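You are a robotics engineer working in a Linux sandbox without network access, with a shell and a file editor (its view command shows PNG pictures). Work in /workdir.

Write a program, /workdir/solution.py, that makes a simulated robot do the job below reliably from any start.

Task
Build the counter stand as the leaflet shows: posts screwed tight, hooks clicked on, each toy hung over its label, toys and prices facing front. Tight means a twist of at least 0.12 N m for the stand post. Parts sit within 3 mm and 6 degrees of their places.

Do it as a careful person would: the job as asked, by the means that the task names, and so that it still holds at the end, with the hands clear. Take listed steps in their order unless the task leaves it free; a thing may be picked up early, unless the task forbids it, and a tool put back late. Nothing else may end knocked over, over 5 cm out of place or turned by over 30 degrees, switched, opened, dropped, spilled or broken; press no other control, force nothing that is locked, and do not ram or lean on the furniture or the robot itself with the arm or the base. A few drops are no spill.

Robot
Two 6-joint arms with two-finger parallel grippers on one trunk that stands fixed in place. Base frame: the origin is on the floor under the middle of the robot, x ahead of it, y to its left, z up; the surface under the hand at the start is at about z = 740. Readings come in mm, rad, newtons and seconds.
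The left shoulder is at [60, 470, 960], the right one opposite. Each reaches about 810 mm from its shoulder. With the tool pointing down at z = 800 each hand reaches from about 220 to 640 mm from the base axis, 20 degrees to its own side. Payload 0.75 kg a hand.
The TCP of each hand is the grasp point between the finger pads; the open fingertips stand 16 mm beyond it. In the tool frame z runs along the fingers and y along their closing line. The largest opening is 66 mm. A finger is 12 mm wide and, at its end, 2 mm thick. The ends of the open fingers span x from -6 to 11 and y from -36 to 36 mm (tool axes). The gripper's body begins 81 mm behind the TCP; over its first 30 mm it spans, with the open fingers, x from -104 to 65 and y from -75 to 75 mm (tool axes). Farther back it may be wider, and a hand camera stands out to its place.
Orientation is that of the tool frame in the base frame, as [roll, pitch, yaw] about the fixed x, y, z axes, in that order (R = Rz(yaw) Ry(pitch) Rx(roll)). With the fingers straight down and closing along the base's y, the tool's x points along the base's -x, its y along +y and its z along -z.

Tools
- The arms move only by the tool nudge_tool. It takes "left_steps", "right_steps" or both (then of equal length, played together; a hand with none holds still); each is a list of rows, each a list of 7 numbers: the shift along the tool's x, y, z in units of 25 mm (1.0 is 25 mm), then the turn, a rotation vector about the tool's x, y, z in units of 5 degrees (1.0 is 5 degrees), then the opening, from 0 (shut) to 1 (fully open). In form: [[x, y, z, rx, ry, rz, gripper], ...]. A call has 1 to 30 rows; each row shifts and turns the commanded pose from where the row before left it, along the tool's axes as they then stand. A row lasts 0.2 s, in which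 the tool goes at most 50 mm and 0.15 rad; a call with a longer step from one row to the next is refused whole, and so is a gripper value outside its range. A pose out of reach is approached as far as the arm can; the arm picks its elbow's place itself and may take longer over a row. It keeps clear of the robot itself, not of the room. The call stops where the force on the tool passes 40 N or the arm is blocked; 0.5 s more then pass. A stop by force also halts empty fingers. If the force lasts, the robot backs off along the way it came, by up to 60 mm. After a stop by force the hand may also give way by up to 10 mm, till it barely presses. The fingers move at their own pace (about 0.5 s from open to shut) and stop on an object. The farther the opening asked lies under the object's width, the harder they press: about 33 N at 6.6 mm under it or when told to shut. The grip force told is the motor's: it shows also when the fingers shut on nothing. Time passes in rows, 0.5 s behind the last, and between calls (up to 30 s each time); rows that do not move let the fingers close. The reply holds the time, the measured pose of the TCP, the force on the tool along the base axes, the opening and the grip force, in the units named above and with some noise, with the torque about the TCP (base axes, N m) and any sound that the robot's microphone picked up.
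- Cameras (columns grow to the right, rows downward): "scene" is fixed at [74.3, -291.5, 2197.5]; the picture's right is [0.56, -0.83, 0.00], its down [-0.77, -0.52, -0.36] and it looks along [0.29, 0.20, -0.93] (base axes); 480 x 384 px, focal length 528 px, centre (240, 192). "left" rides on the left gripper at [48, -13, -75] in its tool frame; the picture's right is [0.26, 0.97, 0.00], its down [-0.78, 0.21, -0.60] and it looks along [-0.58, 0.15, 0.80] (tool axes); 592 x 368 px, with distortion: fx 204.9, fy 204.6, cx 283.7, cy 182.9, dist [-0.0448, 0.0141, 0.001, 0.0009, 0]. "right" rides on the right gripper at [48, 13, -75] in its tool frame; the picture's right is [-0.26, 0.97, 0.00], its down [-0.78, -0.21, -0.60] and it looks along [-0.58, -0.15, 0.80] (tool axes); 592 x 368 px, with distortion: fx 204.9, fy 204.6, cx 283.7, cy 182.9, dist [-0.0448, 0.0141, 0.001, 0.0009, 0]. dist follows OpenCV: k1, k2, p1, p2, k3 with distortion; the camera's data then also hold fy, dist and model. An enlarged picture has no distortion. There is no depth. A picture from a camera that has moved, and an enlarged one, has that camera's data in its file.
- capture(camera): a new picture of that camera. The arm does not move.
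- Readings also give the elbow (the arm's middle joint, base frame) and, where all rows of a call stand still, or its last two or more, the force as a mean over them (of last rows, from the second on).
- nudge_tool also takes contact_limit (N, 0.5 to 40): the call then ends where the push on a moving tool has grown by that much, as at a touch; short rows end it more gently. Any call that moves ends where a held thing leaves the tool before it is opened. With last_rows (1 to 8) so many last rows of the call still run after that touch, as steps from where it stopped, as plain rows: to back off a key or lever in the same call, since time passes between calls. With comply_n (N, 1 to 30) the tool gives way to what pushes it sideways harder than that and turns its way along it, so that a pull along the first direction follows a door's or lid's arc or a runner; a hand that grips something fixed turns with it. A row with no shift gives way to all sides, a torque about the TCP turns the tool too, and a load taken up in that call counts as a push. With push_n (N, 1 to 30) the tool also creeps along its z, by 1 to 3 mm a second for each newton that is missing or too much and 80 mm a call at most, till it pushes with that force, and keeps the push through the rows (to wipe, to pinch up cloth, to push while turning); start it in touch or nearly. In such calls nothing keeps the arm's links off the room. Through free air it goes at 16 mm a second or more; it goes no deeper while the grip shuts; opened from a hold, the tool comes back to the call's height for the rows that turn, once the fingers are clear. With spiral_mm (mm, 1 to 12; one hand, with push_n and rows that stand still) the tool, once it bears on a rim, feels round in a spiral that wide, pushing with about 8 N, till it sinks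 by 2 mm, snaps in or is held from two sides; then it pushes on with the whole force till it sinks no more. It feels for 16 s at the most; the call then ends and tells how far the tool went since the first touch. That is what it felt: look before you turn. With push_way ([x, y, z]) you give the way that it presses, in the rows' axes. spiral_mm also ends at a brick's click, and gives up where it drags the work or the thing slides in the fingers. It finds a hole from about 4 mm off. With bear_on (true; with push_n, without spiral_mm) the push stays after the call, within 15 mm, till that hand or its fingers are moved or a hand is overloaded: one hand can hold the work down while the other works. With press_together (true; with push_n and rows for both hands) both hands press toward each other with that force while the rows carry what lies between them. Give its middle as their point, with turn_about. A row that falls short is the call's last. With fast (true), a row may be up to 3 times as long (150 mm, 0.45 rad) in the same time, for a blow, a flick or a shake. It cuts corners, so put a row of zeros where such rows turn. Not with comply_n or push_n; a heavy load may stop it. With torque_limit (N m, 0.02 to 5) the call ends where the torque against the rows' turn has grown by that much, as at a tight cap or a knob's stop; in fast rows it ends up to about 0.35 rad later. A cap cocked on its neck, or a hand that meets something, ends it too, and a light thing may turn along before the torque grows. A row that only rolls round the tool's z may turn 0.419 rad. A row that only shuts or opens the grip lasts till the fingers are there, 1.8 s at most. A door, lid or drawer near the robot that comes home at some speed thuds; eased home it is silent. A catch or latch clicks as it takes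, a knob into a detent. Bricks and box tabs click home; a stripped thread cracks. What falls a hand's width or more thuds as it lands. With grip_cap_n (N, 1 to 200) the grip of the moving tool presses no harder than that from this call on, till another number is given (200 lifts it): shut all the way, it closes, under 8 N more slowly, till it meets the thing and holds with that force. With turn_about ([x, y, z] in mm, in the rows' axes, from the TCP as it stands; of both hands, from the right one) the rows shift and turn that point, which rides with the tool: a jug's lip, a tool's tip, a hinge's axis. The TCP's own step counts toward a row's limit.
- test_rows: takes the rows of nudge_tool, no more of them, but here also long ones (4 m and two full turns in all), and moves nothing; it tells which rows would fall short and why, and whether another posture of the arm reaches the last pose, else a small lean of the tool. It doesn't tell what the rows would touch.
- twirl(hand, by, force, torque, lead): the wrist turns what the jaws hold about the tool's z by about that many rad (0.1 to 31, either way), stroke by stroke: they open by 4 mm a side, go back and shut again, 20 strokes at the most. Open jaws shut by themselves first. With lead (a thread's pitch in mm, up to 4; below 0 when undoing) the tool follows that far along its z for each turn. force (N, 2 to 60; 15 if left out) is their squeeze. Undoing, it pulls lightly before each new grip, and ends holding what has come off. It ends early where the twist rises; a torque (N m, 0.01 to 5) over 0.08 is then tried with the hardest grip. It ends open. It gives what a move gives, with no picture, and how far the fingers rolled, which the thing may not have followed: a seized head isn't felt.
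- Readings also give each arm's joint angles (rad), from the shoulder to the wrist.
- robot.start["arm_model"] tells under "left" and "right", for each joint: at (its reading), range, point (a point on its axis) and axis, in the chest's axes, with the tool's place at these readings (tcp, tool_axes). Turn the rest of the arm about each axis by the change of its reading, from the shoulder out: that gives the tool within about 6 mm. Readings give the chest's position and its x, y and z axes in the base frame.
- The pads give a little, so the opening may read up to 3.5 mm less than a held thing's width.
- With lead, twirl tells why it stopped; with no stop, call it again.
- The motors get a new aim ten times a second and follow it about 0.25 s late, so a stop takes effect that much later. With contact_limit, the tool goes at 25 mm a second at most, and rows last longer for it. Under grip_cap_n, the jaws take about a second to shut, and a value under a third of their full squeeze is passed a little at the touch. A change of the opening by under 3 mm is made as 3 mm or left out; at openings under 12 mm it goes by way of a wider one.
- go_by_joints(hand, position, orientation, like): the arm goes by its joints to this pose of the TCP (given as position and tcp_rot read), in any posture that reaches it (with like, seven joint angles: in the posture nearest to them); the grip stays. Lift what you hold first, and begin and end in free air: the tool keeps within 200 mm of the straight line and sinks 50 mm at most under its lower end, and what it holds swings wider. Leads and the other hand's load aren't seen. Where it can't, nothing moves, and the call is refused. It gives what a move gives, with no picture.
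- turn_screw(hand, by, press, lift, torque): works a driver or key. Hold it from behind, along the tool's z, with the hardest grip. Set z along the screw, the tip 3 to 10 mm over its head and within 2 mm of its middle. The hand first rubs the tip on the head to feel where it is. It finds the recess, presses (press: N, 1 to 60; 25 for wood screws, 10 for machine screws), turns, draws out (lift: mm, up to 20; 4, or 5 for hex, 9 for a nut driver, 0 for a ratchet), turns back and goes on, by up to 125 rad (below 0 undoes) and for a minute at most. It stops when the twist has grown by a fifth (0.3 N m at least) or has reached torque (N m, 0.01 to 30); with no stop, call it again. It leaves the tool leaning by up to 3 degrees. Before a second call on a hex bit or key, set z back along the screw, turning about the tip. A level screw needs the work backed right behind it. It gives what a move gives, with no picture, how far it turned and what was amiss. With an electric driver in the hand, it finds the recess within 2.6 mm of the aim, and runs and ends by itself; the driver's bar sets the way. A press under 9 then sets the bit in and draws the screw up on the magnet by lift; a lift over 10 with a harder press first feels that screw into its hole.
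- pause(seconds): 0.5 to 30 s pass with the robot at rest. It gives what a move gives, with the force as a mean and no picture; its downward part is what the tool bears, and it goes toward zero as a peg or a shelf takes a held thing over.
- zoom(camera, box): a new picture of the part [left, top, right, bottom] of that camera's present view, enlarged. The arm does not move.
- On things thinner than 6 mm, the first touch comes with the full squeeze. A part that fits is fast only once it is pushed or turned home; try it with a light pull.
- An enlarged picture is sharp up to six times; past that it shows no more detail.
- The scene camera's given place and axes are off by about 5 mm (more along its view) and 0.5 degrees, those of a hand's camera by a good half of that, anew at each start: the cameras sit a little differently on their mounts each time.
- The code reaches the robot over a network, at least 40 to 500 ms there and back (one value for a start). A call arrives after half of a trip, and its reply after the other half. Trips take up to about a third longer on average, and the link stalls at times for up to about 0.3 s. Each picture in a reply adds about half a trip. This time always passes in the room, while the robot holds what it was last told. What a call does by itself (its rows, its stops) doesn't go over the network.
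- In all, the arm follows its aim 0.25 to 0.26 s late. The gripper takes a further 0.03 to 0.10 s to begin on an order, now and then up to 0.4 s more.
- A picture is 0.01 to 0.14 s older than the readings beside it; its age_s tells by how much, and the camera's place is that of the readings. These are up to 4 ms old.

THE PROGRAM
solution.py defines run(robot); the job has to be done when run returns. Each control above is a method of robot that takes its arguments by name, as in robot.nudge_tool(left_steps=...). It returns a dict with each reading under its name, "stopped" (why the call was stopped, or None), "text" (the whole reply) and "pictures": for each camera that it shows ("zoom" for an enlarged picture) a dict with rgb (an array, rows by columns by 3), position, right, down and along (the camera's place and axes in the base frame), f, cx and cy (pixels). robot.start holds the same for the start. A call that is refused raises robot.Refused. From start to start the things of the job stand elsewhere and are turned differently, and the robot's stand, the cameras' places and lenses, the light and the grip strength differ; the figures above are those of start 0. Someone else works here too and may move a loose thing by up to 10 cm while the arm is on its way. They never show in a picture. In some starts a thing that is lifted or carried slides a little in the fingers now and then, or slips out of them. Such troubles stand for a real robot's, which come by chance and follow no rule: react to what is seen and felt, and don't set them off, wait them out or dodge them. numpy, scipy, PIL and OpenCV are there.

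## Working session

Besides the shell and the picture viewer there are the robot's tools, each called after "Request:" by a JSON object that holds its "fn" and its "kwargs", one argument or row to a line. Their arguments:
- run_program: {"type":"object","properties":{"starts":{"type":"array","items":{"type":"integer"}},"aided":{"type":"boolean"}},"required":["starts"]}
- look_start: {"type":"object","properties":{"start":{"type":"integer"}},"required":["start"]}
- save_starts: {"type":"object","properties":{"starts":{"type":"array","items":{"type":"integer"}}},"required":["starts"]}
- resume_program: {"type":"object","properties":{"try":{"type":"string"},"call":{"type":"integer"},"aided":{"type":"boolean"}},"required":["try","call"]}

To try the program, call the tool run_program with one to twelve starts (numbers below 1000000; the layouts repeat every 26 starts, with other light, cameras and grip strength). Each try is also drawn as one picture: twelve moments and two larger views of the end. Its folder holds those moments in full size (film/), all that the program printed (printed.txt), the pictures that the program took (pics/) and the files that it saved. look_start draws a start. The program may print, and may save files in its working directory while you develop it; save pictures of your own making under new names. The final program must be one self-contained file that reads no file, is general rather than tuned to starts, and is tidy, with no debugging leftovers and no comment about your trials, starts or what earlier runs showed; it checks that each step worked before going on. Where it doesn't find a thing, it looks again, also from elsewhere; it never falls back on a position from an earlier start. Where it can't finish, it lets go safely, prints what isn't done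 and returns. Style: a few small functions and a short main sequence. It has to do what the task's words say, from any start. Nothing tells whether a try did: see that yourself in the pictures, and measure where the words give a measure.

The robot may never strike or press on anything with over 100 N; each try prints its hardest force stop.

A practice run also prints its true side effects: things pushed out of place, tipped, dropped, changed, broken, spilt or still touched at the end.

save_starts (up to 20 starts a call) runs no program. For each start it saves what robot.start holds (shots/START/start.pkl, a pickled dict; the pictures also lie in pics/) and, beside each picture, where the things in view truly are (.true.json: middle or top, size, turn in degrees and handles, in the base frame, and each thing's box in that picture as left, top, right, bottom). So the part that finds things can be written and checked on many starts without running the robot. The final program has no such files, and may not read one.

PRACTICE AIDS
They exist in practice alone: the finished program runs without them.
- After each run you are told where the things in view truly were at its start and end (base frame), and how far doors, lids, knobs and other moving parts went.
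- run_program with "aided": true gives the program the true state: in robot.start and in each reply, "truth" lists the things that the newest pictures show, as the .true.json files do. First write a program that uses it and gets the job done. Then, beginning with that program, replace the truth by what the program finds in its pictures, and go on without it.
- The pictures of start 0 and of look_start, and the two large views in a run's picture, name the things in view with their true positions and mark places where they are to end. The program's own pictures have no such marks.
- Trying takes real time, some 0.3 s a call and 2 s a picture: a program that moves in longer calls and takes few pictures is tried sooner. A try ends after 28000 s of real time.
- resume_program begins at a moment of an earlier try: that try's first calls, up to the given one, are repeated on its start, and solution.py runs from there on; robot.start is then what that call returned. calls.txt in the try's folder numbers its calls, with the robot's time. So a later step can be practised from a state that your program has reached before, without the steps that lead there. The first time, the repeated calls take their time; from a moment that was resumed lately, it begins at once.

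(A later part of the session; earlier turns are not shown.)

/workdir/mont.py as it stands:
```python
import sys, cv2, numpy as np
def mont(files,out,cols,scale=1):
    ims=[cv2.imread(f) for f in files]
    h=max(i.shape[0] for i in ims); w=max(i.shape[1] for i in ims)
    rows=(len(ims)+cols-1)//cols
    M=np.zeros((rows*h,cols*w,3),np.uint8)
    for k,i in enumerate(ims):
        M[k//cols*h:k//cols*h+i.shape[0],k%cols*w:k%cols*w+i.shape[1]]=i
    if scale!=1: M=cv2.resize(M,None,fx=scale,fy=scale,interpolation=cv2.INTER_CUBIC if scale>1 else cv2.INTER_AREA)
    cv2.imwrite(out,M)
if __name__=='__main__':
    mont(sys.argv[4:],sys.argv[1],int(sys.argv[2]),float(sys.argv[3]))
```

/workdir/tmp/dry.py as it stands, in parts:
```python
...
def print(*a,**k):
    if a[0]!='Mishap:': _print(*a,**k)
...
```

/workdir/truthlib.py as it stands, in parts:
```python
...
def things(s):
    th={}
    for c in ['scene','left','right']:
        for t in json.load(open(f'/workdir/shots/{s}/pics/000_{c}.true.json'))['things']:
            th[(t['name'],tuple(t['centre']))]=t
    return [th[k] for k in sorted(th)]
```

```bash
cd /workdir && ./lg 039_start66 '.' 200 1126 1143; ./lg 039_start66 '.' 200 1054 1065;  ./lg 039_start76 '.' 200 803 837;  ./lg 039_start76 '.' 200 1007 1020; ./lg 039_start66 'PUSH|STEP|TEXT|SITS' 200 830 872
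```

```text
1126 fit l_toy_card ok 0.73 sur 0.8 inno [0.3 0.3 -0.1 0.2 0.1 0.2] at [483.1 74.5 857.5]
1126 fit l_hook FAIL
1126 STEP 3 ([[1.4, -1.1, 2.8]], [0.0, -0.2, 0.1]) [2.5 -1.2 -0.3]
1128 move l 6 2.2s tcp [482.2 111.4 951.1] miss [1.4 0.3 -1.5] dq [2.5 4.7 -2.9 -1.3 -1 -2.4] F [2.6 -1.1 0.4] w 14.3
1129 fit l_hook ok 0.86 sur 2.6 inno [-0.3 0.6 -0.9 0.1 -0.3 -0.4] at [488.5 77.6 919.3]
1129 fit l_toy_card ok 0.66 sur 1.5 inno [0.2 0.9 -0.7 2.1 -0.5 0.1] at [484.3 75 857]
1130 fit r_hook ok 0.55 sur 0.5 inno [0.2 0.1 -0.2 0.1 0 0.2] at [488.5 77.4 919.3]
1130 PRINT toy card 0 [-0.02 0.31 -0.1 -0.1]
1130 fit r_toy_card ok 0.85 sur 8.6 inno [-1.7 0.3 -2.3 -0.2 3.3 -0.1] at [484.6 76.4 854.8]
1130 SITS toy card ([[2.1, -1.5, 0.5]], [1.8, 2.8, 0.2])
1130 CHECKPOINT 1130
1130 INSTALL toy card 9 0
1130 PICK toy card 0 3 0 9 5.0 60 [-31.58 0 54.3] [0.26 0 -0.97]
1131 move r 2 5.4s tcp [37.3 -252.3 1118.7] miss [-2.6 -2.4 -1.1] dq [5.6 -7.3 9.4 8 -1.8 -3.7] F [-0.5 -1.2 0.9] w 66.0
1133 TEXT ['stopped in row 24 (left hand): the force on the tool passed its limit at 45 N (the readings are from after the stop); the commanded pose is now the measured one']
1133 MISHAP stopped in row 24 (left hand): the force on the tool passed its limit at 45 N (the readings are from after the stop); the commanded pose is now the measured one [24.2, 66.0]
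1135 move l 2 5.4s tcp [41.8 248.3 1117] miss [1.2 -1.5 -2.6] dq [-1.6 -7.7 14.7 8.6 -23 1.7] F [1 0.5 -1.1] w 24.5
1136 fit s_base ok 0.95 sur 0.2 inno [-0.2 0.2 -0.1 -0.1 0 0.1] at [500.4 36.2 752.4]
1136 CHECKPOINT 1136
1136 INSTALL toy card 9 1
1136 PICK toy card 0 3 0 9 5.0 60 [-31.58 0 54.3] [0.26 0 -0.97]
1137 move l 2 6.3s tcp [268.6 552 795.6] miss [-2.7 -2.5 -2.9] dq [-0.6 8.8 6.5 3.4 -6.8 5.8] F [0.1 -0.4 -1.6] w 24.5
1138 move l 2 1.5s tcp [272.2 555.7 798.6] miss [0.9 1.1 0] dq [-1 -2 -2.7 0.7 -2 -6.6] F [0.7 1.1 0.1] w 24.5
1139 fit l_toy_card FAIL 0.26 sur 0.2 inno [-0.1 -0.2 -0.3 0 -0.1 -0.1] at [261.4 458.4 756]
1140 fit s_toy_card FAIL 0.24 sur 1.1 inno [-0.7 0.1 1.3 0.1 -0.4 0] at [261.4 458.4 756]
1141 fit l_toy_card FAIL 0.30 sur 4.5 inno [0.1 -1.4 3.5 0 0.1 -0.1] at [261.4 458.4 756]
1142 fit r_toy_card FAIL 0.25 sur 1.1 inno [0.9 0 0.7 0.3 0.1 0.3] at [261.4 458.4 756]
1142 MISHAP the toy card is not where it was [24.5, 66.0]
1143 move l 2 6.1s tcp [38.8 249.3 1120.8] miss [-1.2 -0.7 0.8] dq [-10 -2.3 -0.9 5.2 -5.3 -5.1] F [0.1 1.9 0.5] w 24.5
1054 fit l_toy_card ok 0.63 sur 1.2 inno [0.4 -0.5 -0.3 -0.2 -0.2 0.1] at [311.7 110 853.4]
1055 move l 3 1.9s tcp [274.3 132.9 897.4] miss [-0.5 -0.5 -0.2] dq [1.9 -0.8 -2.7 -12.6 -4.5 15] F [0.7 0.1 1.1] w 14.2
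1056 GRIP toy card 1.6 0.4 33.0
1058 move r 6 2.2s tcp [314.7 46.4 934.7] miss [0.9 0 1.5] dq [-1.5 -1.4 -2.2 -0.8 1.2 -1] F [0.1 0.6 -0.6] w 14.3
1058 SEAT 0.7
1059 move r 3 6.0s tcp [42.3 -250.5 1119.6] miss [2.1 -0.6 -0.3] dq [-6.6 -7.6 6.8 -2.9 -7.1 3.7] F [-0.1 -0.3 1.2] w 14.3
1060 move l 2 4.0s tcp [415.3 102.6 913.2] miss [0.5 4.3 -3.9] dq [0.4 4.8 2.3 20.8 8.1 -32.8] F [1.5 -1.4 0.1] w 0.2
1061 move r 2 4.8s tcp [331.1 15.4 961.1] miss [0.1 0.3 1.1] dq [1.3 2.5 -2.4 -5.8 8.2 18] F [0.5 -3.1 -0.8] w 14.3
1063 PRINT toy card 0 [0.01 0.38 -0.1 -0.1]
1063 fit r_toy_card ok 0.72 sur 3.1 inno [-5.5 -1.9 0.2 -0.4 -1.7 0.1] at [412.9 84.3 855.9]
1064 fit l_toy_card ok 0.66 sur 0.9 inno [-0.9 0.1 -0.7 -0.1 0 0] at [412.5 84.8 855.7]
1064 SEAT inf
1064 HANDOVER toy card 9.1 [20 20 20 20 20 20 20 20 20 20 20 20.] [33.3 0 37.58] [-0.97 0 -0.26]
1065 move r 2 6.0s tcp [40.5 -250.7 1119.6] miss [0.4 -0.6 -0.5] dq [2 -7.4 7.5 -4.4 -7.8 -1.3] F [-0.2 -0.6 1.1] w 65.5
803 fit r_bar ok 0.59 sur 0.7 inno [-0.6 -0.2 0.2 0 0 0.1] at [507.1 104.7 918.5]
803 fit r_hook ok 0.68 sur 6.3 inno [-0.6 0 -0.3 0 1.6 -0.5] at [459 60.6 919.1]
803 SITS hook ([[0.6, 0.1, 1.8]], [1.8, -1.2, 0.3])
804 move r 3 6.2s tcp [40.1 -249.8 1120.7] miss [0.2 0.2 1.2] dq [-6.6 -0.4 -3.6 6.3 1.6 -15.8] F [0.5 1.1 0.4] w 16.6
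806 move l 2 6.2s tcp [493 69.2 974.5] miss [0.2 0 1.2] dq [-2.4 -0.1 -3.8 9.3 3.6 -6.4] F [0.6 -0.1 0.3] w 0.0
807 move l 5 2.2s tcp [490.8 70.3 944.2] miss [-2.1 1.1 0.8] dq [-2 -7.1 8.6 3.4 1.7 -1.6] F [-1.2 -0.2 0.9] w 0.0
808 move l 2 1.8s tcp [492.8 70.6 943.8] miss [0 1.4 0.4] dq [0.8 -2.9 3.1 3.1 1.6 -1] F [-0.8 1.1 -0.9] w 0.0
809 fit l_bar ok 0.69 sur 1.6 inno [-0.3 -0.3 -0.1 0.3 0 0.1] at [507.2 104.7 918.4]
809 fit l_hook ok 0.78 sur 3.4 inno [-1 0.4 0.4 0 0.6 0] at [459 60.8 919.1]
810 move l 2 2.2s tcp [491.7 69.8 940.3] miss [-1.1 0.6 0.8] dq [-2.6 -3.7 3 7 3.2 -7.6] F [-3.2 2.8 -1] w 0.0
811 move l 2 1.8s tcp [493.3 68.9 940.1] miss [0.4 -0.4 0.6] dq [-1.3 2.1 -5.7 4.7 4.1 -3.9] F [-1.9 2.7 -0.8] w 0.0
812 move l 2 2.0s tcp [494.6 67.3 935.2] miss [1.7 -2 3.7] dq [-1.2 0.7 -11.1 2.6 0.4 -1.8] F [0.1 0 3.8] w 0.0
813 move l 8 2.2s tcp [492.9 69.4 935.3] miss [0.1 0.1 3.8] dq [0.2 -2.9 -8 -0.2 11.3 1] F [-2.4 1.3 4.7] w 0.0
813 PUSH 17 [-2.4 1.3 4.7] False
814 move l 5 2.4s tcp [492.7 69.8 972.4] miss [-0.2 0.5 -1.1] dq [-0.5 2 -0.8 2.8 3.5 -4.7] F [-0.2 1.1 -1.6] w 0.0
815 move l 4 2.2s tcp [492.5 69.9 944.7] miss [-0.4 0.6 1.2] dq [-0.4 -5 5.1 2.6 -2.4 -1.8] F [-1.5 1.4 -1.1] w 0.0
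816 fit l_bar ok 0.70 sur 0.7 inno [-0.3 -0.3 -0.4 0.1 0 0.1] at [507.1 104.3 918.5]
816 fit l_hook ok 0.82 sur 0.8 inno [-0.4 0.1 -0.4 -0.1 0.2 0] at [459 60.8 919.1]
817 move l 2 2.2s tcp [493.5 69 939.6] miss [0.6 -0.3 0.2] dq [-0.8 2.3 -4.5 4 1.9 -2.5] F [-0.7 2.5 -0.7] w 0.0
818 move l 2 2.0s tcp [494 68.6 935.7] miss [1.1 -0.7 4.2] dq [-0.1 -4.2 -4.3 2 -0.7 -0.6] F [0.2 0.3 2.9] w 0.0
819 move l 8 2.4s tcp [493.3 69.7 936.4] miss [0.4 0.4 4.9] dq [1.4 -7.4 -2.3 -1.5 3.8 3] F [0.4 -0.9 0.2] w 0.0
819 PUSH 22 [0.4 -0.9 0.2] False
820 move l 5 2.4s tcp [493.5 68.7 970.6] miss [0.6 -0.7 -2.9] dq [0.6 8.5 -6 -2.9 2.2 0.8] F [1 -0.6 -0.4] w 0.0
821 move l 4 2.2s tcp [493.1 69 944.7] miss [0.2 -0.4 1.2] dq [0.3 1.5 -6.9 -1.7 6.6 2] F [-0.7 0.8 0.3] w 0.0
822 fit l_bar ok 0.72 sur 0.4 inno [0.3 0.1 -0.3 0 0 0.1] at [507.1 104.1 918.4]
822 fit l_hook ok 0.79 sur 2.0 inno [-0.3 -0.4 0 0 -0.4 0] at [458.9 60.9 919.1]
823 move l 2 2.2s tcp [492.5 68.5 938.7] miss [-0.3 -0.9 -0.8] dq [-0.8 1 1.5 -2.3 -4.1 -1.4] F [2.8 -2.7 0.4] w 0.0
824 move l 2 2.0s tcp [493.9 69 935.7] miss [1.1 -0.4 4.2] dq [0 -4.7 -3.8 3.3 -0.2 1.1] F [1.5 -0.1 2.1] w 0.0
825 move l 8 2.6s tcp [485.8 73.5 911.3] miss [-7 4.1 -20.2] dq [-2.4 21.1 18.6 -3.3 12.8 3.4] F [-2.5 0.8 -4.1] w 0.0
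825 PUSH 27 [-2.5 0.8 -4.1] False
826 move l 8 2.9s tcp [492.3 70.1 971.3] miss [-0.5 0.7 -2.2] dq [-0.8 -1 8.6 3.7 -5.8 -6.2] F [4.2 -2.3 -0.3] w 0.0
826 MISHAP the hook does not click on [0.0, 16.6]
828 move l 2 8.8s tcp [40.5 248.8 1119.2] miss [0.5 -0.7 -0.8] dq [5 0.8 2.2 -2.7 -3.9 2.2] F [0.3 0.4 0.4] w 0.0
829 fit s_base ok 0.99 sur 0.5 inno [-1.2 0 -0.2 -0.1 0 0] at [467.8 104.5 752.5]
829 CHECKPOINT 829
829 INSTALL hook 5 1
830 move l 2 6.4s tcp [374.4 32.6 981.4] miss [-0.3 -1.6 0.4] dq [-1 2.3 -7 -2.2 -0.2 3.5] F [2.3 -3.8 0.8] w 0.0
832 fit l_bar ok 0.66 sur 0.5 inno [0.1 -1 -0.3 0 0.1 0.1] at [506 105.2 918.4]
832 fit l_hook ok 0.67 sur 2.2 inno [2.7 1.2 -1 0.8 -4 -0.2] at [459.1 59.2 918.3]
832 SITS hook ([[3.9, 1.5, 1.8]], [2.6, -4.8, -0.1])
833 move l 2 5.7s tcp [378.6 85.2 996] miss [-0.6 0.9 -1.7] dq [1.2 -4.1 10.2 0.5 -9.6 -0.6] F [0.8 -1.7 -0.1] w 65.9
834 fit l_bar ok 0.69 sur 0.2 inno [0 0.6 -0.1 0 0.1 0] at [506.7 105.2 918.4]
834 fit l_hook ok 0.70 sur 0.4 inno [1.1 0.3 -0.6 -0.2 -0.6 0.5] at [459.9 58.2 918]
834 SITS hook ([[4.9, 1.6, 1.3]], [2.4, -5.4, 0.4])
835 move l 2 3.1s tcp [357.3 29.4 954.4] miss [-1.1 -0.2 1.6] dq [-2.8 -2.1 -0.2 1.7 3.9 5] F [-0.2 3.4 -0.8] w 65.9
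836 fit l_bar ok 0.70 sur 0.7 inno [0.4 0.4 -0.7 0 0.1 0.1] at [507 105 918.4]
836 fit l_hook ok 0.78 sur 1.1 inno [-1.3 -0.7 -0.8 -1.6 -1 0.5] at [459.3 59.2 917.1]
836 SITS hook ([[3.7, 0.4, -0.7]], [0.8, -6.5, 0.9])
836 MISHAP the hook does not sit in its seat [65.9, 16.6]
837 move l 2 4.9s tcp [40.1 250.1 1118.1] miss [0.5 0 -1.6] dq [3.1 1 4.7 -1.1 -2.2 -3.9] F [1 0.3 0.6] w 65.9
1007 move l 6 2.3s tcp [326.4 -41.4 976.8] miss [2.4 0.2 -2.2] dq [3.3 5.4 -2 0.7 -2.1 0.1] F [3.2 -4.2 0.5] w 14.4
1007 SEAT inf
1007 HANDOVER toy card 5.1 [15 16 17 24 24 24 24 23 24 24 24 25.] [-24.82 0 56.12] [0.26 0 -0.97]
1008 move l 2 5.5s tcp [42.5 249.1 1120] miss [2.4 -0.5 0] dq [11.6 0.8 -0.6 -0.5 -0.5 14.8] F [-0.1 0.1 0.4] w 14.4
1009 move r 2 3.4s tcp [355.2 -132.5 905.7] miss [0.2 -1.2 0.1] dq [-2.2 -2.8 3.1 -1.4 -1.3 12] F [1.2 0.9 -0.3] w 0.3
1010 move l 2 4.9s tcp [287.3 -104.4 955.8] miss [0.3 -0.3 2.6] dq [1.1 1.4 -11.7 -2.8 6.8 5] F [0.1 1.5 -0.8] w 14.4
1012 fit l_toy_card ok 0.75 sur 1.8 inno [2.8 3.1 -4.7 3.4 -4.4 0.2] at [352.9 -112.8 861.9]
1013 fit r_toy_card ok 0.63 sur 3.1 inno [1.3 -1.3 -2.7 0.1 1.7 0.1] at [354.1 -113 860.2]
1015 move l 2 3.0s tcp [287.3 -70.6 928.6] miss [-0.9 -0.5 -2.2] dq [-0.6 3.3 -0.4 -4.6 -2.3 3.8] F [-0.9 0.6 0.1] w 14.4
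1016 fit l_toy_card FAIL 0.49 sur 1.1 inno [1.2 0.4 0.1 -0.2 -0.4 0.1] at [353.8 -115 859.9]
1017 fit s_toy_card FAIL 0.53 sur 2.5 inno [-1 0.6 0.4 -0.1 -1.3 0.3] at [353.8 -115 859.9]
1018 fit l_toy_card FAIL 0.48 sur 2.5 inno [2.5 0.4 0 -0.3 -0.8 0] at [353.8 -115 859.9]
1019 fit r_toy_card FAIL 0.56 sur 0.7 inno [0.7 0.1 -0.3 0.2 0.4 0.3] at [353.4 -113.3 860.6]
1019 MISHAP the toy card is not where it was [14.4, 0.3]
1020 move l 2 6.4s tcp [41.4 250.5 1118] miss [1.3 0.4 -2] dq [6 -2.9 9 -0.2 -5.9 0.2] F [-0.5 0.9 0.3] w 14.4
850 STEP 1 ([[-0.1, -0.2, 12.6]], [4.0, -3.5, -2.6]) [-2 -0.3 0.3]
853 STEP 1 ([[2.1, 0.2, 8.7]], [3.3, -6.3, -1.2]) [-3.1 -1.8 3.3]
854 TEXT ['heard: snap']
856 STEP 1 ([[0.1, 0.2, 0.7]], [-0.3, -2.4, 0.1]) [0.6 2.2 -0.5]
860 SITS hook ([[0.3, 0.1, -0.1]], [-0.5, -0.8, -0.3])
871 PUSH 17 [0.1 -0.2 1.8] True
```

```bash
cd /workdir && python mont.py tmp/m.png 3 1 $(ls runs/039_start66/fits/*.jpg | grep -E "/0?(1025|1026|1052|1054|1063|1064).*card"); ./lg 039_start66 'CAND toy|CONFIRM toy|fit ._toy' 200 0 275 | head -70; ls runs/039_start66/plan*.jpg
```

```text
94 CAND toy card 0.95 [0.94 0.95 0.89 0.89] [425 550 757.]
96 fit l_toy_card ok 0.88 sur 0.1 inno [0.5 1.9 0.6 0.4 0 -0.1] at [426 552.1 753]
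98 fit l_toy_card ok 0.98 sur 0.2 inno [0.5 0 -0.2 0.1 0 -0.1] at [425.9 552.2 753]
98 CONFIRM toy card True [425.88 552.16 753]
98 CAND toy card 0.93 [0.84 0.78 0.84 0.76] [604 517 753.]
100 fit l_toy_card ok 0.96 sur 0.2 inno [0.4 1.8 0.4 -0.2 0.3 -0.1] at [603.6 517.5 754.8]
102 fit l_toy_card ok 0.98 sur 1.3 inno [0 -1.4 -0.8 0.3 -0.2 -0.1] at [603.3 517.5 754.1]
102 CONFIRM toy card True [603.26 517.51 754.07]
102 CAND toy card 0.82 [0.88 0.81 0.87 0.81] [263 458 759.]
104 fit l_toy_card ok 0.99 sur 0.1 inno [0.1 1.1 -0.8 0.2 0 -0.1] at [263.4 458.6 756.1]
106 fit l_toy_card ok 0.99 sur 0.4 inno [0.1 -0.7 0.4 0.1 0 0.1] at [263.5 458.8 755.7]
106 CONFIRM toy card True [263.46 458.84 755.68]
106 CAND toy card 0.74 [0.77 0.76] [826 -109 794.]
110 fit r_toy_card ok 0.65 sur 0.1 inno [0.3 -1.8 -0.6 -0.2 0.1 -0.4] at [834.6 -129.7 793]
112 fit r_toy_card FAIL
115 fit r_toy_card FAIL 0.92 sur 45.2 inno [2.8 -11.1 -0.4 -1.6 0 -2.4] at [834.6 -129.7 793]
115 CONFIRM toy card False [834.64 -129.68 793]
115 CAND toy card 0.68 [0.3] [425 550 780.]
115 CAND toy card 0.58 [0.26 0.27] [430 -265 796.]
115 CAND toy card 0.55 [0.33 0.62] [293 301 796.]
118 fit l_toy_card FAIL 0.78 sur 52.8 inno [44.1 -16.2 -19.6 -8.4 6.4 2.1] at [293.2 301.4 795.9]
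118 CONFIRM toy card False [293.23 301.39 795.87]
118 CAND toy card 0.54 [0.24 0.25] [695 -147 799.]
154 CAND toy card 0.74 [0.74 0.72] [826 -109 794.]
156 fit r_toy_card FAIL
156 CONFIRM toy card False [834.39 -130.02 793.43]
156 CAND toy card 0.55 [0.35 0.6] [293 301 796.]
159 fit l_toy_card ok 0.69 sur 21.1 inno [-30.1 11 -13.1 10.5 1.2 -3.3] at [288.6 342.2 785]
161 fit l_toy_card FAIL 0.25 sur 0.4 inno [-0.1 -0.6 2 0.7 0.1 0.1] at [288.6 342.2 785]
163 fit l_toy_card ok 0.66 sur 4.2 inno [-0.3 -1 -0.3 0.3 0 -0.8] at [287.4 342 785.4]
163 CONFIRM toy card False [287.43 342.01 785.35]
163 CAND toy card 0.54 [0.26 0.29 0.35 0.34] [321 343 789.]
165 fit l_toy_card ok 0.62 sur 0.4 inno [-0.2 0.8 0.8 -5.3 -1.5 0.4] at [326.8 360.4 739.3]
167 fit l_toy_card ok 0.86 sur 2.0 inno [0.2 -2 3.6 0.2 0.1 3.2] at [327.1 357.5 737.1]
167 CONFIRM toy card False [327.08 357.53 737.08]
167 CAND toy card 0.54 [0.24 0.24] [695 -147 799.]
167 CAND toy card 0.42 [0.26 0.26] [374 365 798.]
167 CAND toy card 0.41 [0.35 0.34 0.33 0.32 0.25 0.34] [326 363 742.]
169 fit l_toy_card ok 0.56 sur 1.5 inno [-0.1 -0.5 5 -1 -2.3 -2.5] at [325.6 358.7 740.9]
171 fit l_toy_card ok 0.79 sur 3.1 inno [-0.9 -0.8 -3 1.8 0 -0.8] at [325.2 360.6 741.6]
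171 CONFIRM toy card False [325.16 360.64 741.6]
171 CAND toy card 0.41 [0.26] [353 342 798.]
171 CAND toy card 0.39 [0.24] [820 -144 799.]
171 CAND toy card 0.38 [0.26 0.26 0.26 0.25] [552 -349 760.]
171 CAND toy card 0.38 [0.29 0.34] [347 495 794.]
171 CAND toy card 0.37 [0.2 0.2] [383 318 793.]
171 CAND toy card 0.36 [0.28] [330 -576 794.]
171 CAND toy card 0.35 [0.28 0.25 0.25 0.3 0.24] [404 548 741.]
182 CAND toy card 0.57 [0.44] [227 -133 787.]
182 CAND toy card 0.55 [0.16] [228 -99 790.]
182 CAND toy card 0.57 [0.43] [227 -133 790.]
184 fit r_toy_card FAIL 0.01 sur 0.1 inno [-0.2 -0.3 -1.9 -0.8 1.5 -0.7] at [227.1 -132.6 789.6]
184 CONFIRM toy card False [227.05 -132.62 789.6]
184 CAND toy card 0.55 [0.16] [228 -98 789.]
184 CAND toy card 0.52 [0.36] [226 -45 789.]
186 fit r_toy_card FAIL 0.46 sur 12.1 inno [5.4 -10.3 16.8 -16.4 -1.2 -2.6] at [226.3 -44.6 788.7]
186 CONFIRM toy card False [226.29 -44.58 788.72]
186 CAND toy card 0.47 [0.35] [226 -1 789.]
188 fit r_toy_card ok 0.81 sur 16.6 inno [-2.5 -11 2.6 -31.7 0.4 -3.4] at [234.8 -2.8 793.2]
190 fit r_toy_card FAIL 0.41 sur 13.8 inno [-16.8 -0.1 13.2 0.2 -2.2 -0.2] at [234.8 -2.8 793.2]
192 fit r_toy_card ok 0.78 sur 1.6 inno [-2 0 0.9 0.5 1.3 0.1] at [234.9 -4.5 792.9]
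192 CONFIRM toy card False [234.9 -4.51 792.94]
192 CAND toy card 0.4 [0.12 0.35] [228 -77 795.]
194 fit r_toy_card ok 0.74 sur 9.0 inno [-0.2 13.6 1.2 -14 0 -0.1] at [216 -77 795.2]
196 fit r_toy_card FAIL 0.45 sur 19.2 inno [15.5 3.1 0.3 0.7 -0.5 0] at [216 -77 795.2]
198 fit r_toy_card FAIL 0.16 sur 0.5 inno [-2.6 -0.4 3 0 -3.4 0] at [216 -77 795.2]
198 CONFIRM toy card False [215.96 -77 795.23]
198 CAND toy card 0.38 [0.36] [182 -155 783.]
200 fit r_toy_card FAIL 0.18 sur 0.3 inno [1.2 0.1 -0.1 -4.4 0.2 0.3] at [182.3 -154.6 783.1]
200 CONFIRM toy card False [182.33 -154.59 783.05]
runs/039_start66/plan1159.jpg
runs/039_start66/plan1236.jpg
runs/039_start66/plan176.jpg
runs/039_start66/plan182.jpg
runs/039_start66/plan206.jpg
runs/039_start66/plan21.jpg
runs/039_start66/plan224.jpg
runs/039_start66/plan252.jpg
runs/039_start66/plan258.jpg
runs/039_start66/plan265.jpg
runs/039_start66/plan272.jpg
runs/039_start66/plan57.jpg
```

View /workdir/tmp/m.png

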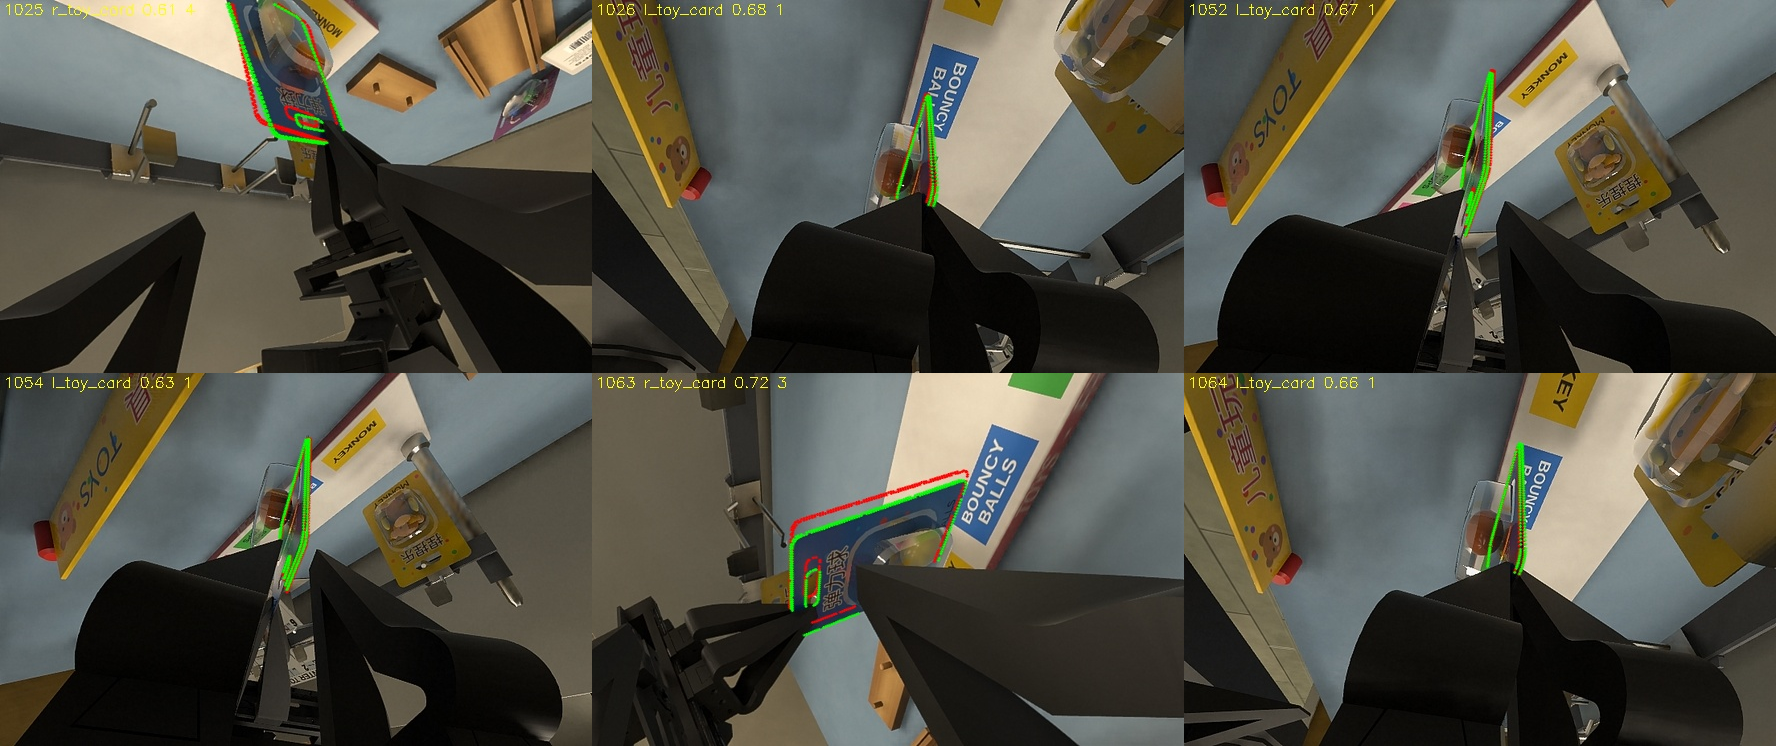

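```bash
cd /workdir && python mont.py tmp/m.png 2 0.8 runs/039_start66/plan57.jpg runs/039_start66/plan252.jpg runs/039_start66/plan258.jpg runs/039_start66/plan265.jpg; cat tmp/h.py; cat truthlib.py; python - <<'E'
from truthlib import things
for s in range(26):
    print(s,[(t['name'][:2],[int(x) for x in t['centre']],t['tilt']) for t in things(s) if 'card' in t['name']])
E
```

```text
import sys; sys.path.insert(0,'/workdir')
exec(open('/workdir/dev/sol.py').read()); exec(open('/workdir/dev/dbg.py').read()); exec(open('/workdir/dev/x.py').read())
import glob
def note(*a): print(*a)
def sheet(ims, cols, name):
    h=max(i.shape[0] for i in ims); w=max(i.shape[1] for i in ims); rows=-(-len(ims)//cols)
    S=np.zeros((rows*h,cols*w,3),'u1')
    for k,i in enumerate(ims): S[k//cols*h:k//cols*h+i.shape[0],k%cols*w:k%cols*w+i.shape[1]]=i if i.ndim==3 else i[...,None]
    cv2.imwrite(name,S)
def topdown(w, extra=(), k=0.5):
    im=np.full((int(750*k),int(1400*k),3),255,'u1')
    def dr(shape,T,col):
        E=apply(T,np.vstack(shape.ends)); U=(np.c_[760-E[:,1],930-E[:,0]]*k).round().astype(int).reshape(-1,2,2)
        cv2.polylines(im,list(U),False,col,1,cv2.LINE_AA)
    for s,T in extra: dr(s,T,(0,180,0))
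    for b in w.bodies:
        if b.known: dr(b.shape,b.pose,(0,0,200) if b is w.base else (0,0,0))
    return cv2.rectangle(im,(0,0),im.shape[1::-1],(200,0,0))
import json
def things(s):
    th={}
    for c in ['scene','left','right']:
        for t in json.load(open(f'/workdir/shots/{s}/pics/000_{c}.true.json'))['things']:
            th[(t['name'],tuple(t['centre']))]=t
    return [th[k] for k in sorted(th)]
0 [('bl', [445, 556, 751], 90), ('gr', [764, 490, 751], 90), ('pi', [390, 428, 757], 80), ('ye', [371, 299, 755], 90)]
1 [('bl', [464, 498, 758], 84), ('gr', [575, 271, 751], 90), ('pi', [326, 353, 751], 90), ('ye', [520, 385, 755], 89)]
2 [('bl', [706, 357, 751], 90), ('gr', [668, 438, 751], 91), ('pi', [292, 450, 751], 90), ('ye', [500, 290, 751], 90)]
3 [('bl', [416, 537, 751], 90), ('gr', [716, 150, 751], 90), ('pi', [681, 249, 752], 89), ('ye', [256, 591, 751], 90)]
4 [('bl', [444, 488, 751], 90), ('gr', [700, 289, 751], 90), ('pi', [309, 528, 751], 90), ('ye', [559, 502, 751], 90)]
5 [('bl', [269, 470, 751], 90), ('gr', [666, 324, 751], 90), ('pi', [458, 490, 755], 90), ('ye', [592, 489, 751], 90)]
6 [('bl', [713, 204, 751], 90), ('gr', [303, 307, 754], 100), ('pi', [503, 432, 751], 90), ('ye', [478, 576, 751], 90)]
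7 [('bl', [642, 87, 752], 89), ('gr', [454, 361, 751], 90), ('pi', [664, 363, 751], 90), ('ye', [687, 131, 751], 90)]
8 [('bl', [754, 346, 751], 90), ('gr', [627, 489, 751], 90), ('pi', [275, 181, 751], 90), ('ye', [407, 473, 800], 10)]
9 [('bl', [582, 369, 751], 90), ('gr', [279, 280, 758], 118), ('pi', [369, 559, 751], 90), ('ye', [355, 254, 754], 90)]
10 [('bl', [327, 393, 757], 84), ('gr', [309, 219, 751], 90), ('pi', [510, 476, 751], 90), ('ye', [556, 314, 751], 90)]
11 [('bl', [435, 450, 751], 90), ('gr', [486, 575, 751], 90), ('pi', [267, 567, 751], 90), ('ye', [648, 200, 751], 90)]
12 [('bl', [431, 329, 751], 90), ('gr', [242, 515, 754], 99), ('pi', [329, 441, 751], 90), ('ye', [536, 269, 751], 90)]
13 [('bl', [303, 379, 771], 90), ('gr', [539, 480, 751], 90), ('pi', [472, 313, 751], 90), ('ye', [576, 170, 761], 77)]
14 [('bl', [424, 554, 751], 90), ('gr', [261, 461, 755], 92), ('pi', [349, 543, 766], 90), ('ye', [601, 518, 751], 90)]
15 [('bl', [603, 583, 751], 90), ('gr', [314, 466, 754], 100), ('pi', [480, 540, 751], 90), ('ye', [339, 579, 751], 90)]
16 [('bl', [298, 345, 751], 90), ('gr', [507, 318, 751], 90), ('pi', [701, 492, 751], 90), ('ye', [481, 473, 751], 90)]
17 [('bl', [329, 337, 756], 90), ('gr', [753, 276, 751], 90), ('pi', [496, 500, 751], 90), ('ye', [432, 638, 751], 90)]
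18 [('bl', [286, 266, 757], 86), ('gr', [632, 70, 751], 90), ('pi', [430, 312, 751], 90), ('ye', [639, 280, 751], 90)]
19 [('bl', [481, 499, 751], 90), ('gr', [259, 384, 754], 98), ('pi', [278, 470, 754], 100), ('ye', [465, 281, 751], 90)]
20 [('bl', [318, 330, 755], 94), ('gr', [581, 505, 751], 90), ('pi', [566, 320, 751], 90), ('ye', [380, 555, 751], 90)]
21 [('bl', [386, 428, 752], 89), ('gr', [271, 207, 751], 90), ('pi', [458, 420, 751], 90), ('ye', [685, 230, 751], 90)]
22 [('bl', [393, 43, 752], 89), ('gr', [486, 432, 770], 70), ('pi', [535, 439, 751], 90), ('ye', [446, 579, 751], 90)]
23 [('bl', [535, 563, 751], 90), ('gr', [737, 364, 751], 90), ('pi', [502, 309, 751], 90), ('ye', [287, 486, 751], 90)]
24 [('bl', [425, 634, 751], 90), ('gr', [463, 458, 751], 90), ('pi', [265, 454, 755], 90), ('ye', [689, 194, 751], 90)]
25 [('bl', [473, 433, 751], 90), ('gr', [446, 352, 751], 91), ('pi', [259, 435, 756], 92), ('ye', [372, 595, 751], 90)]
```

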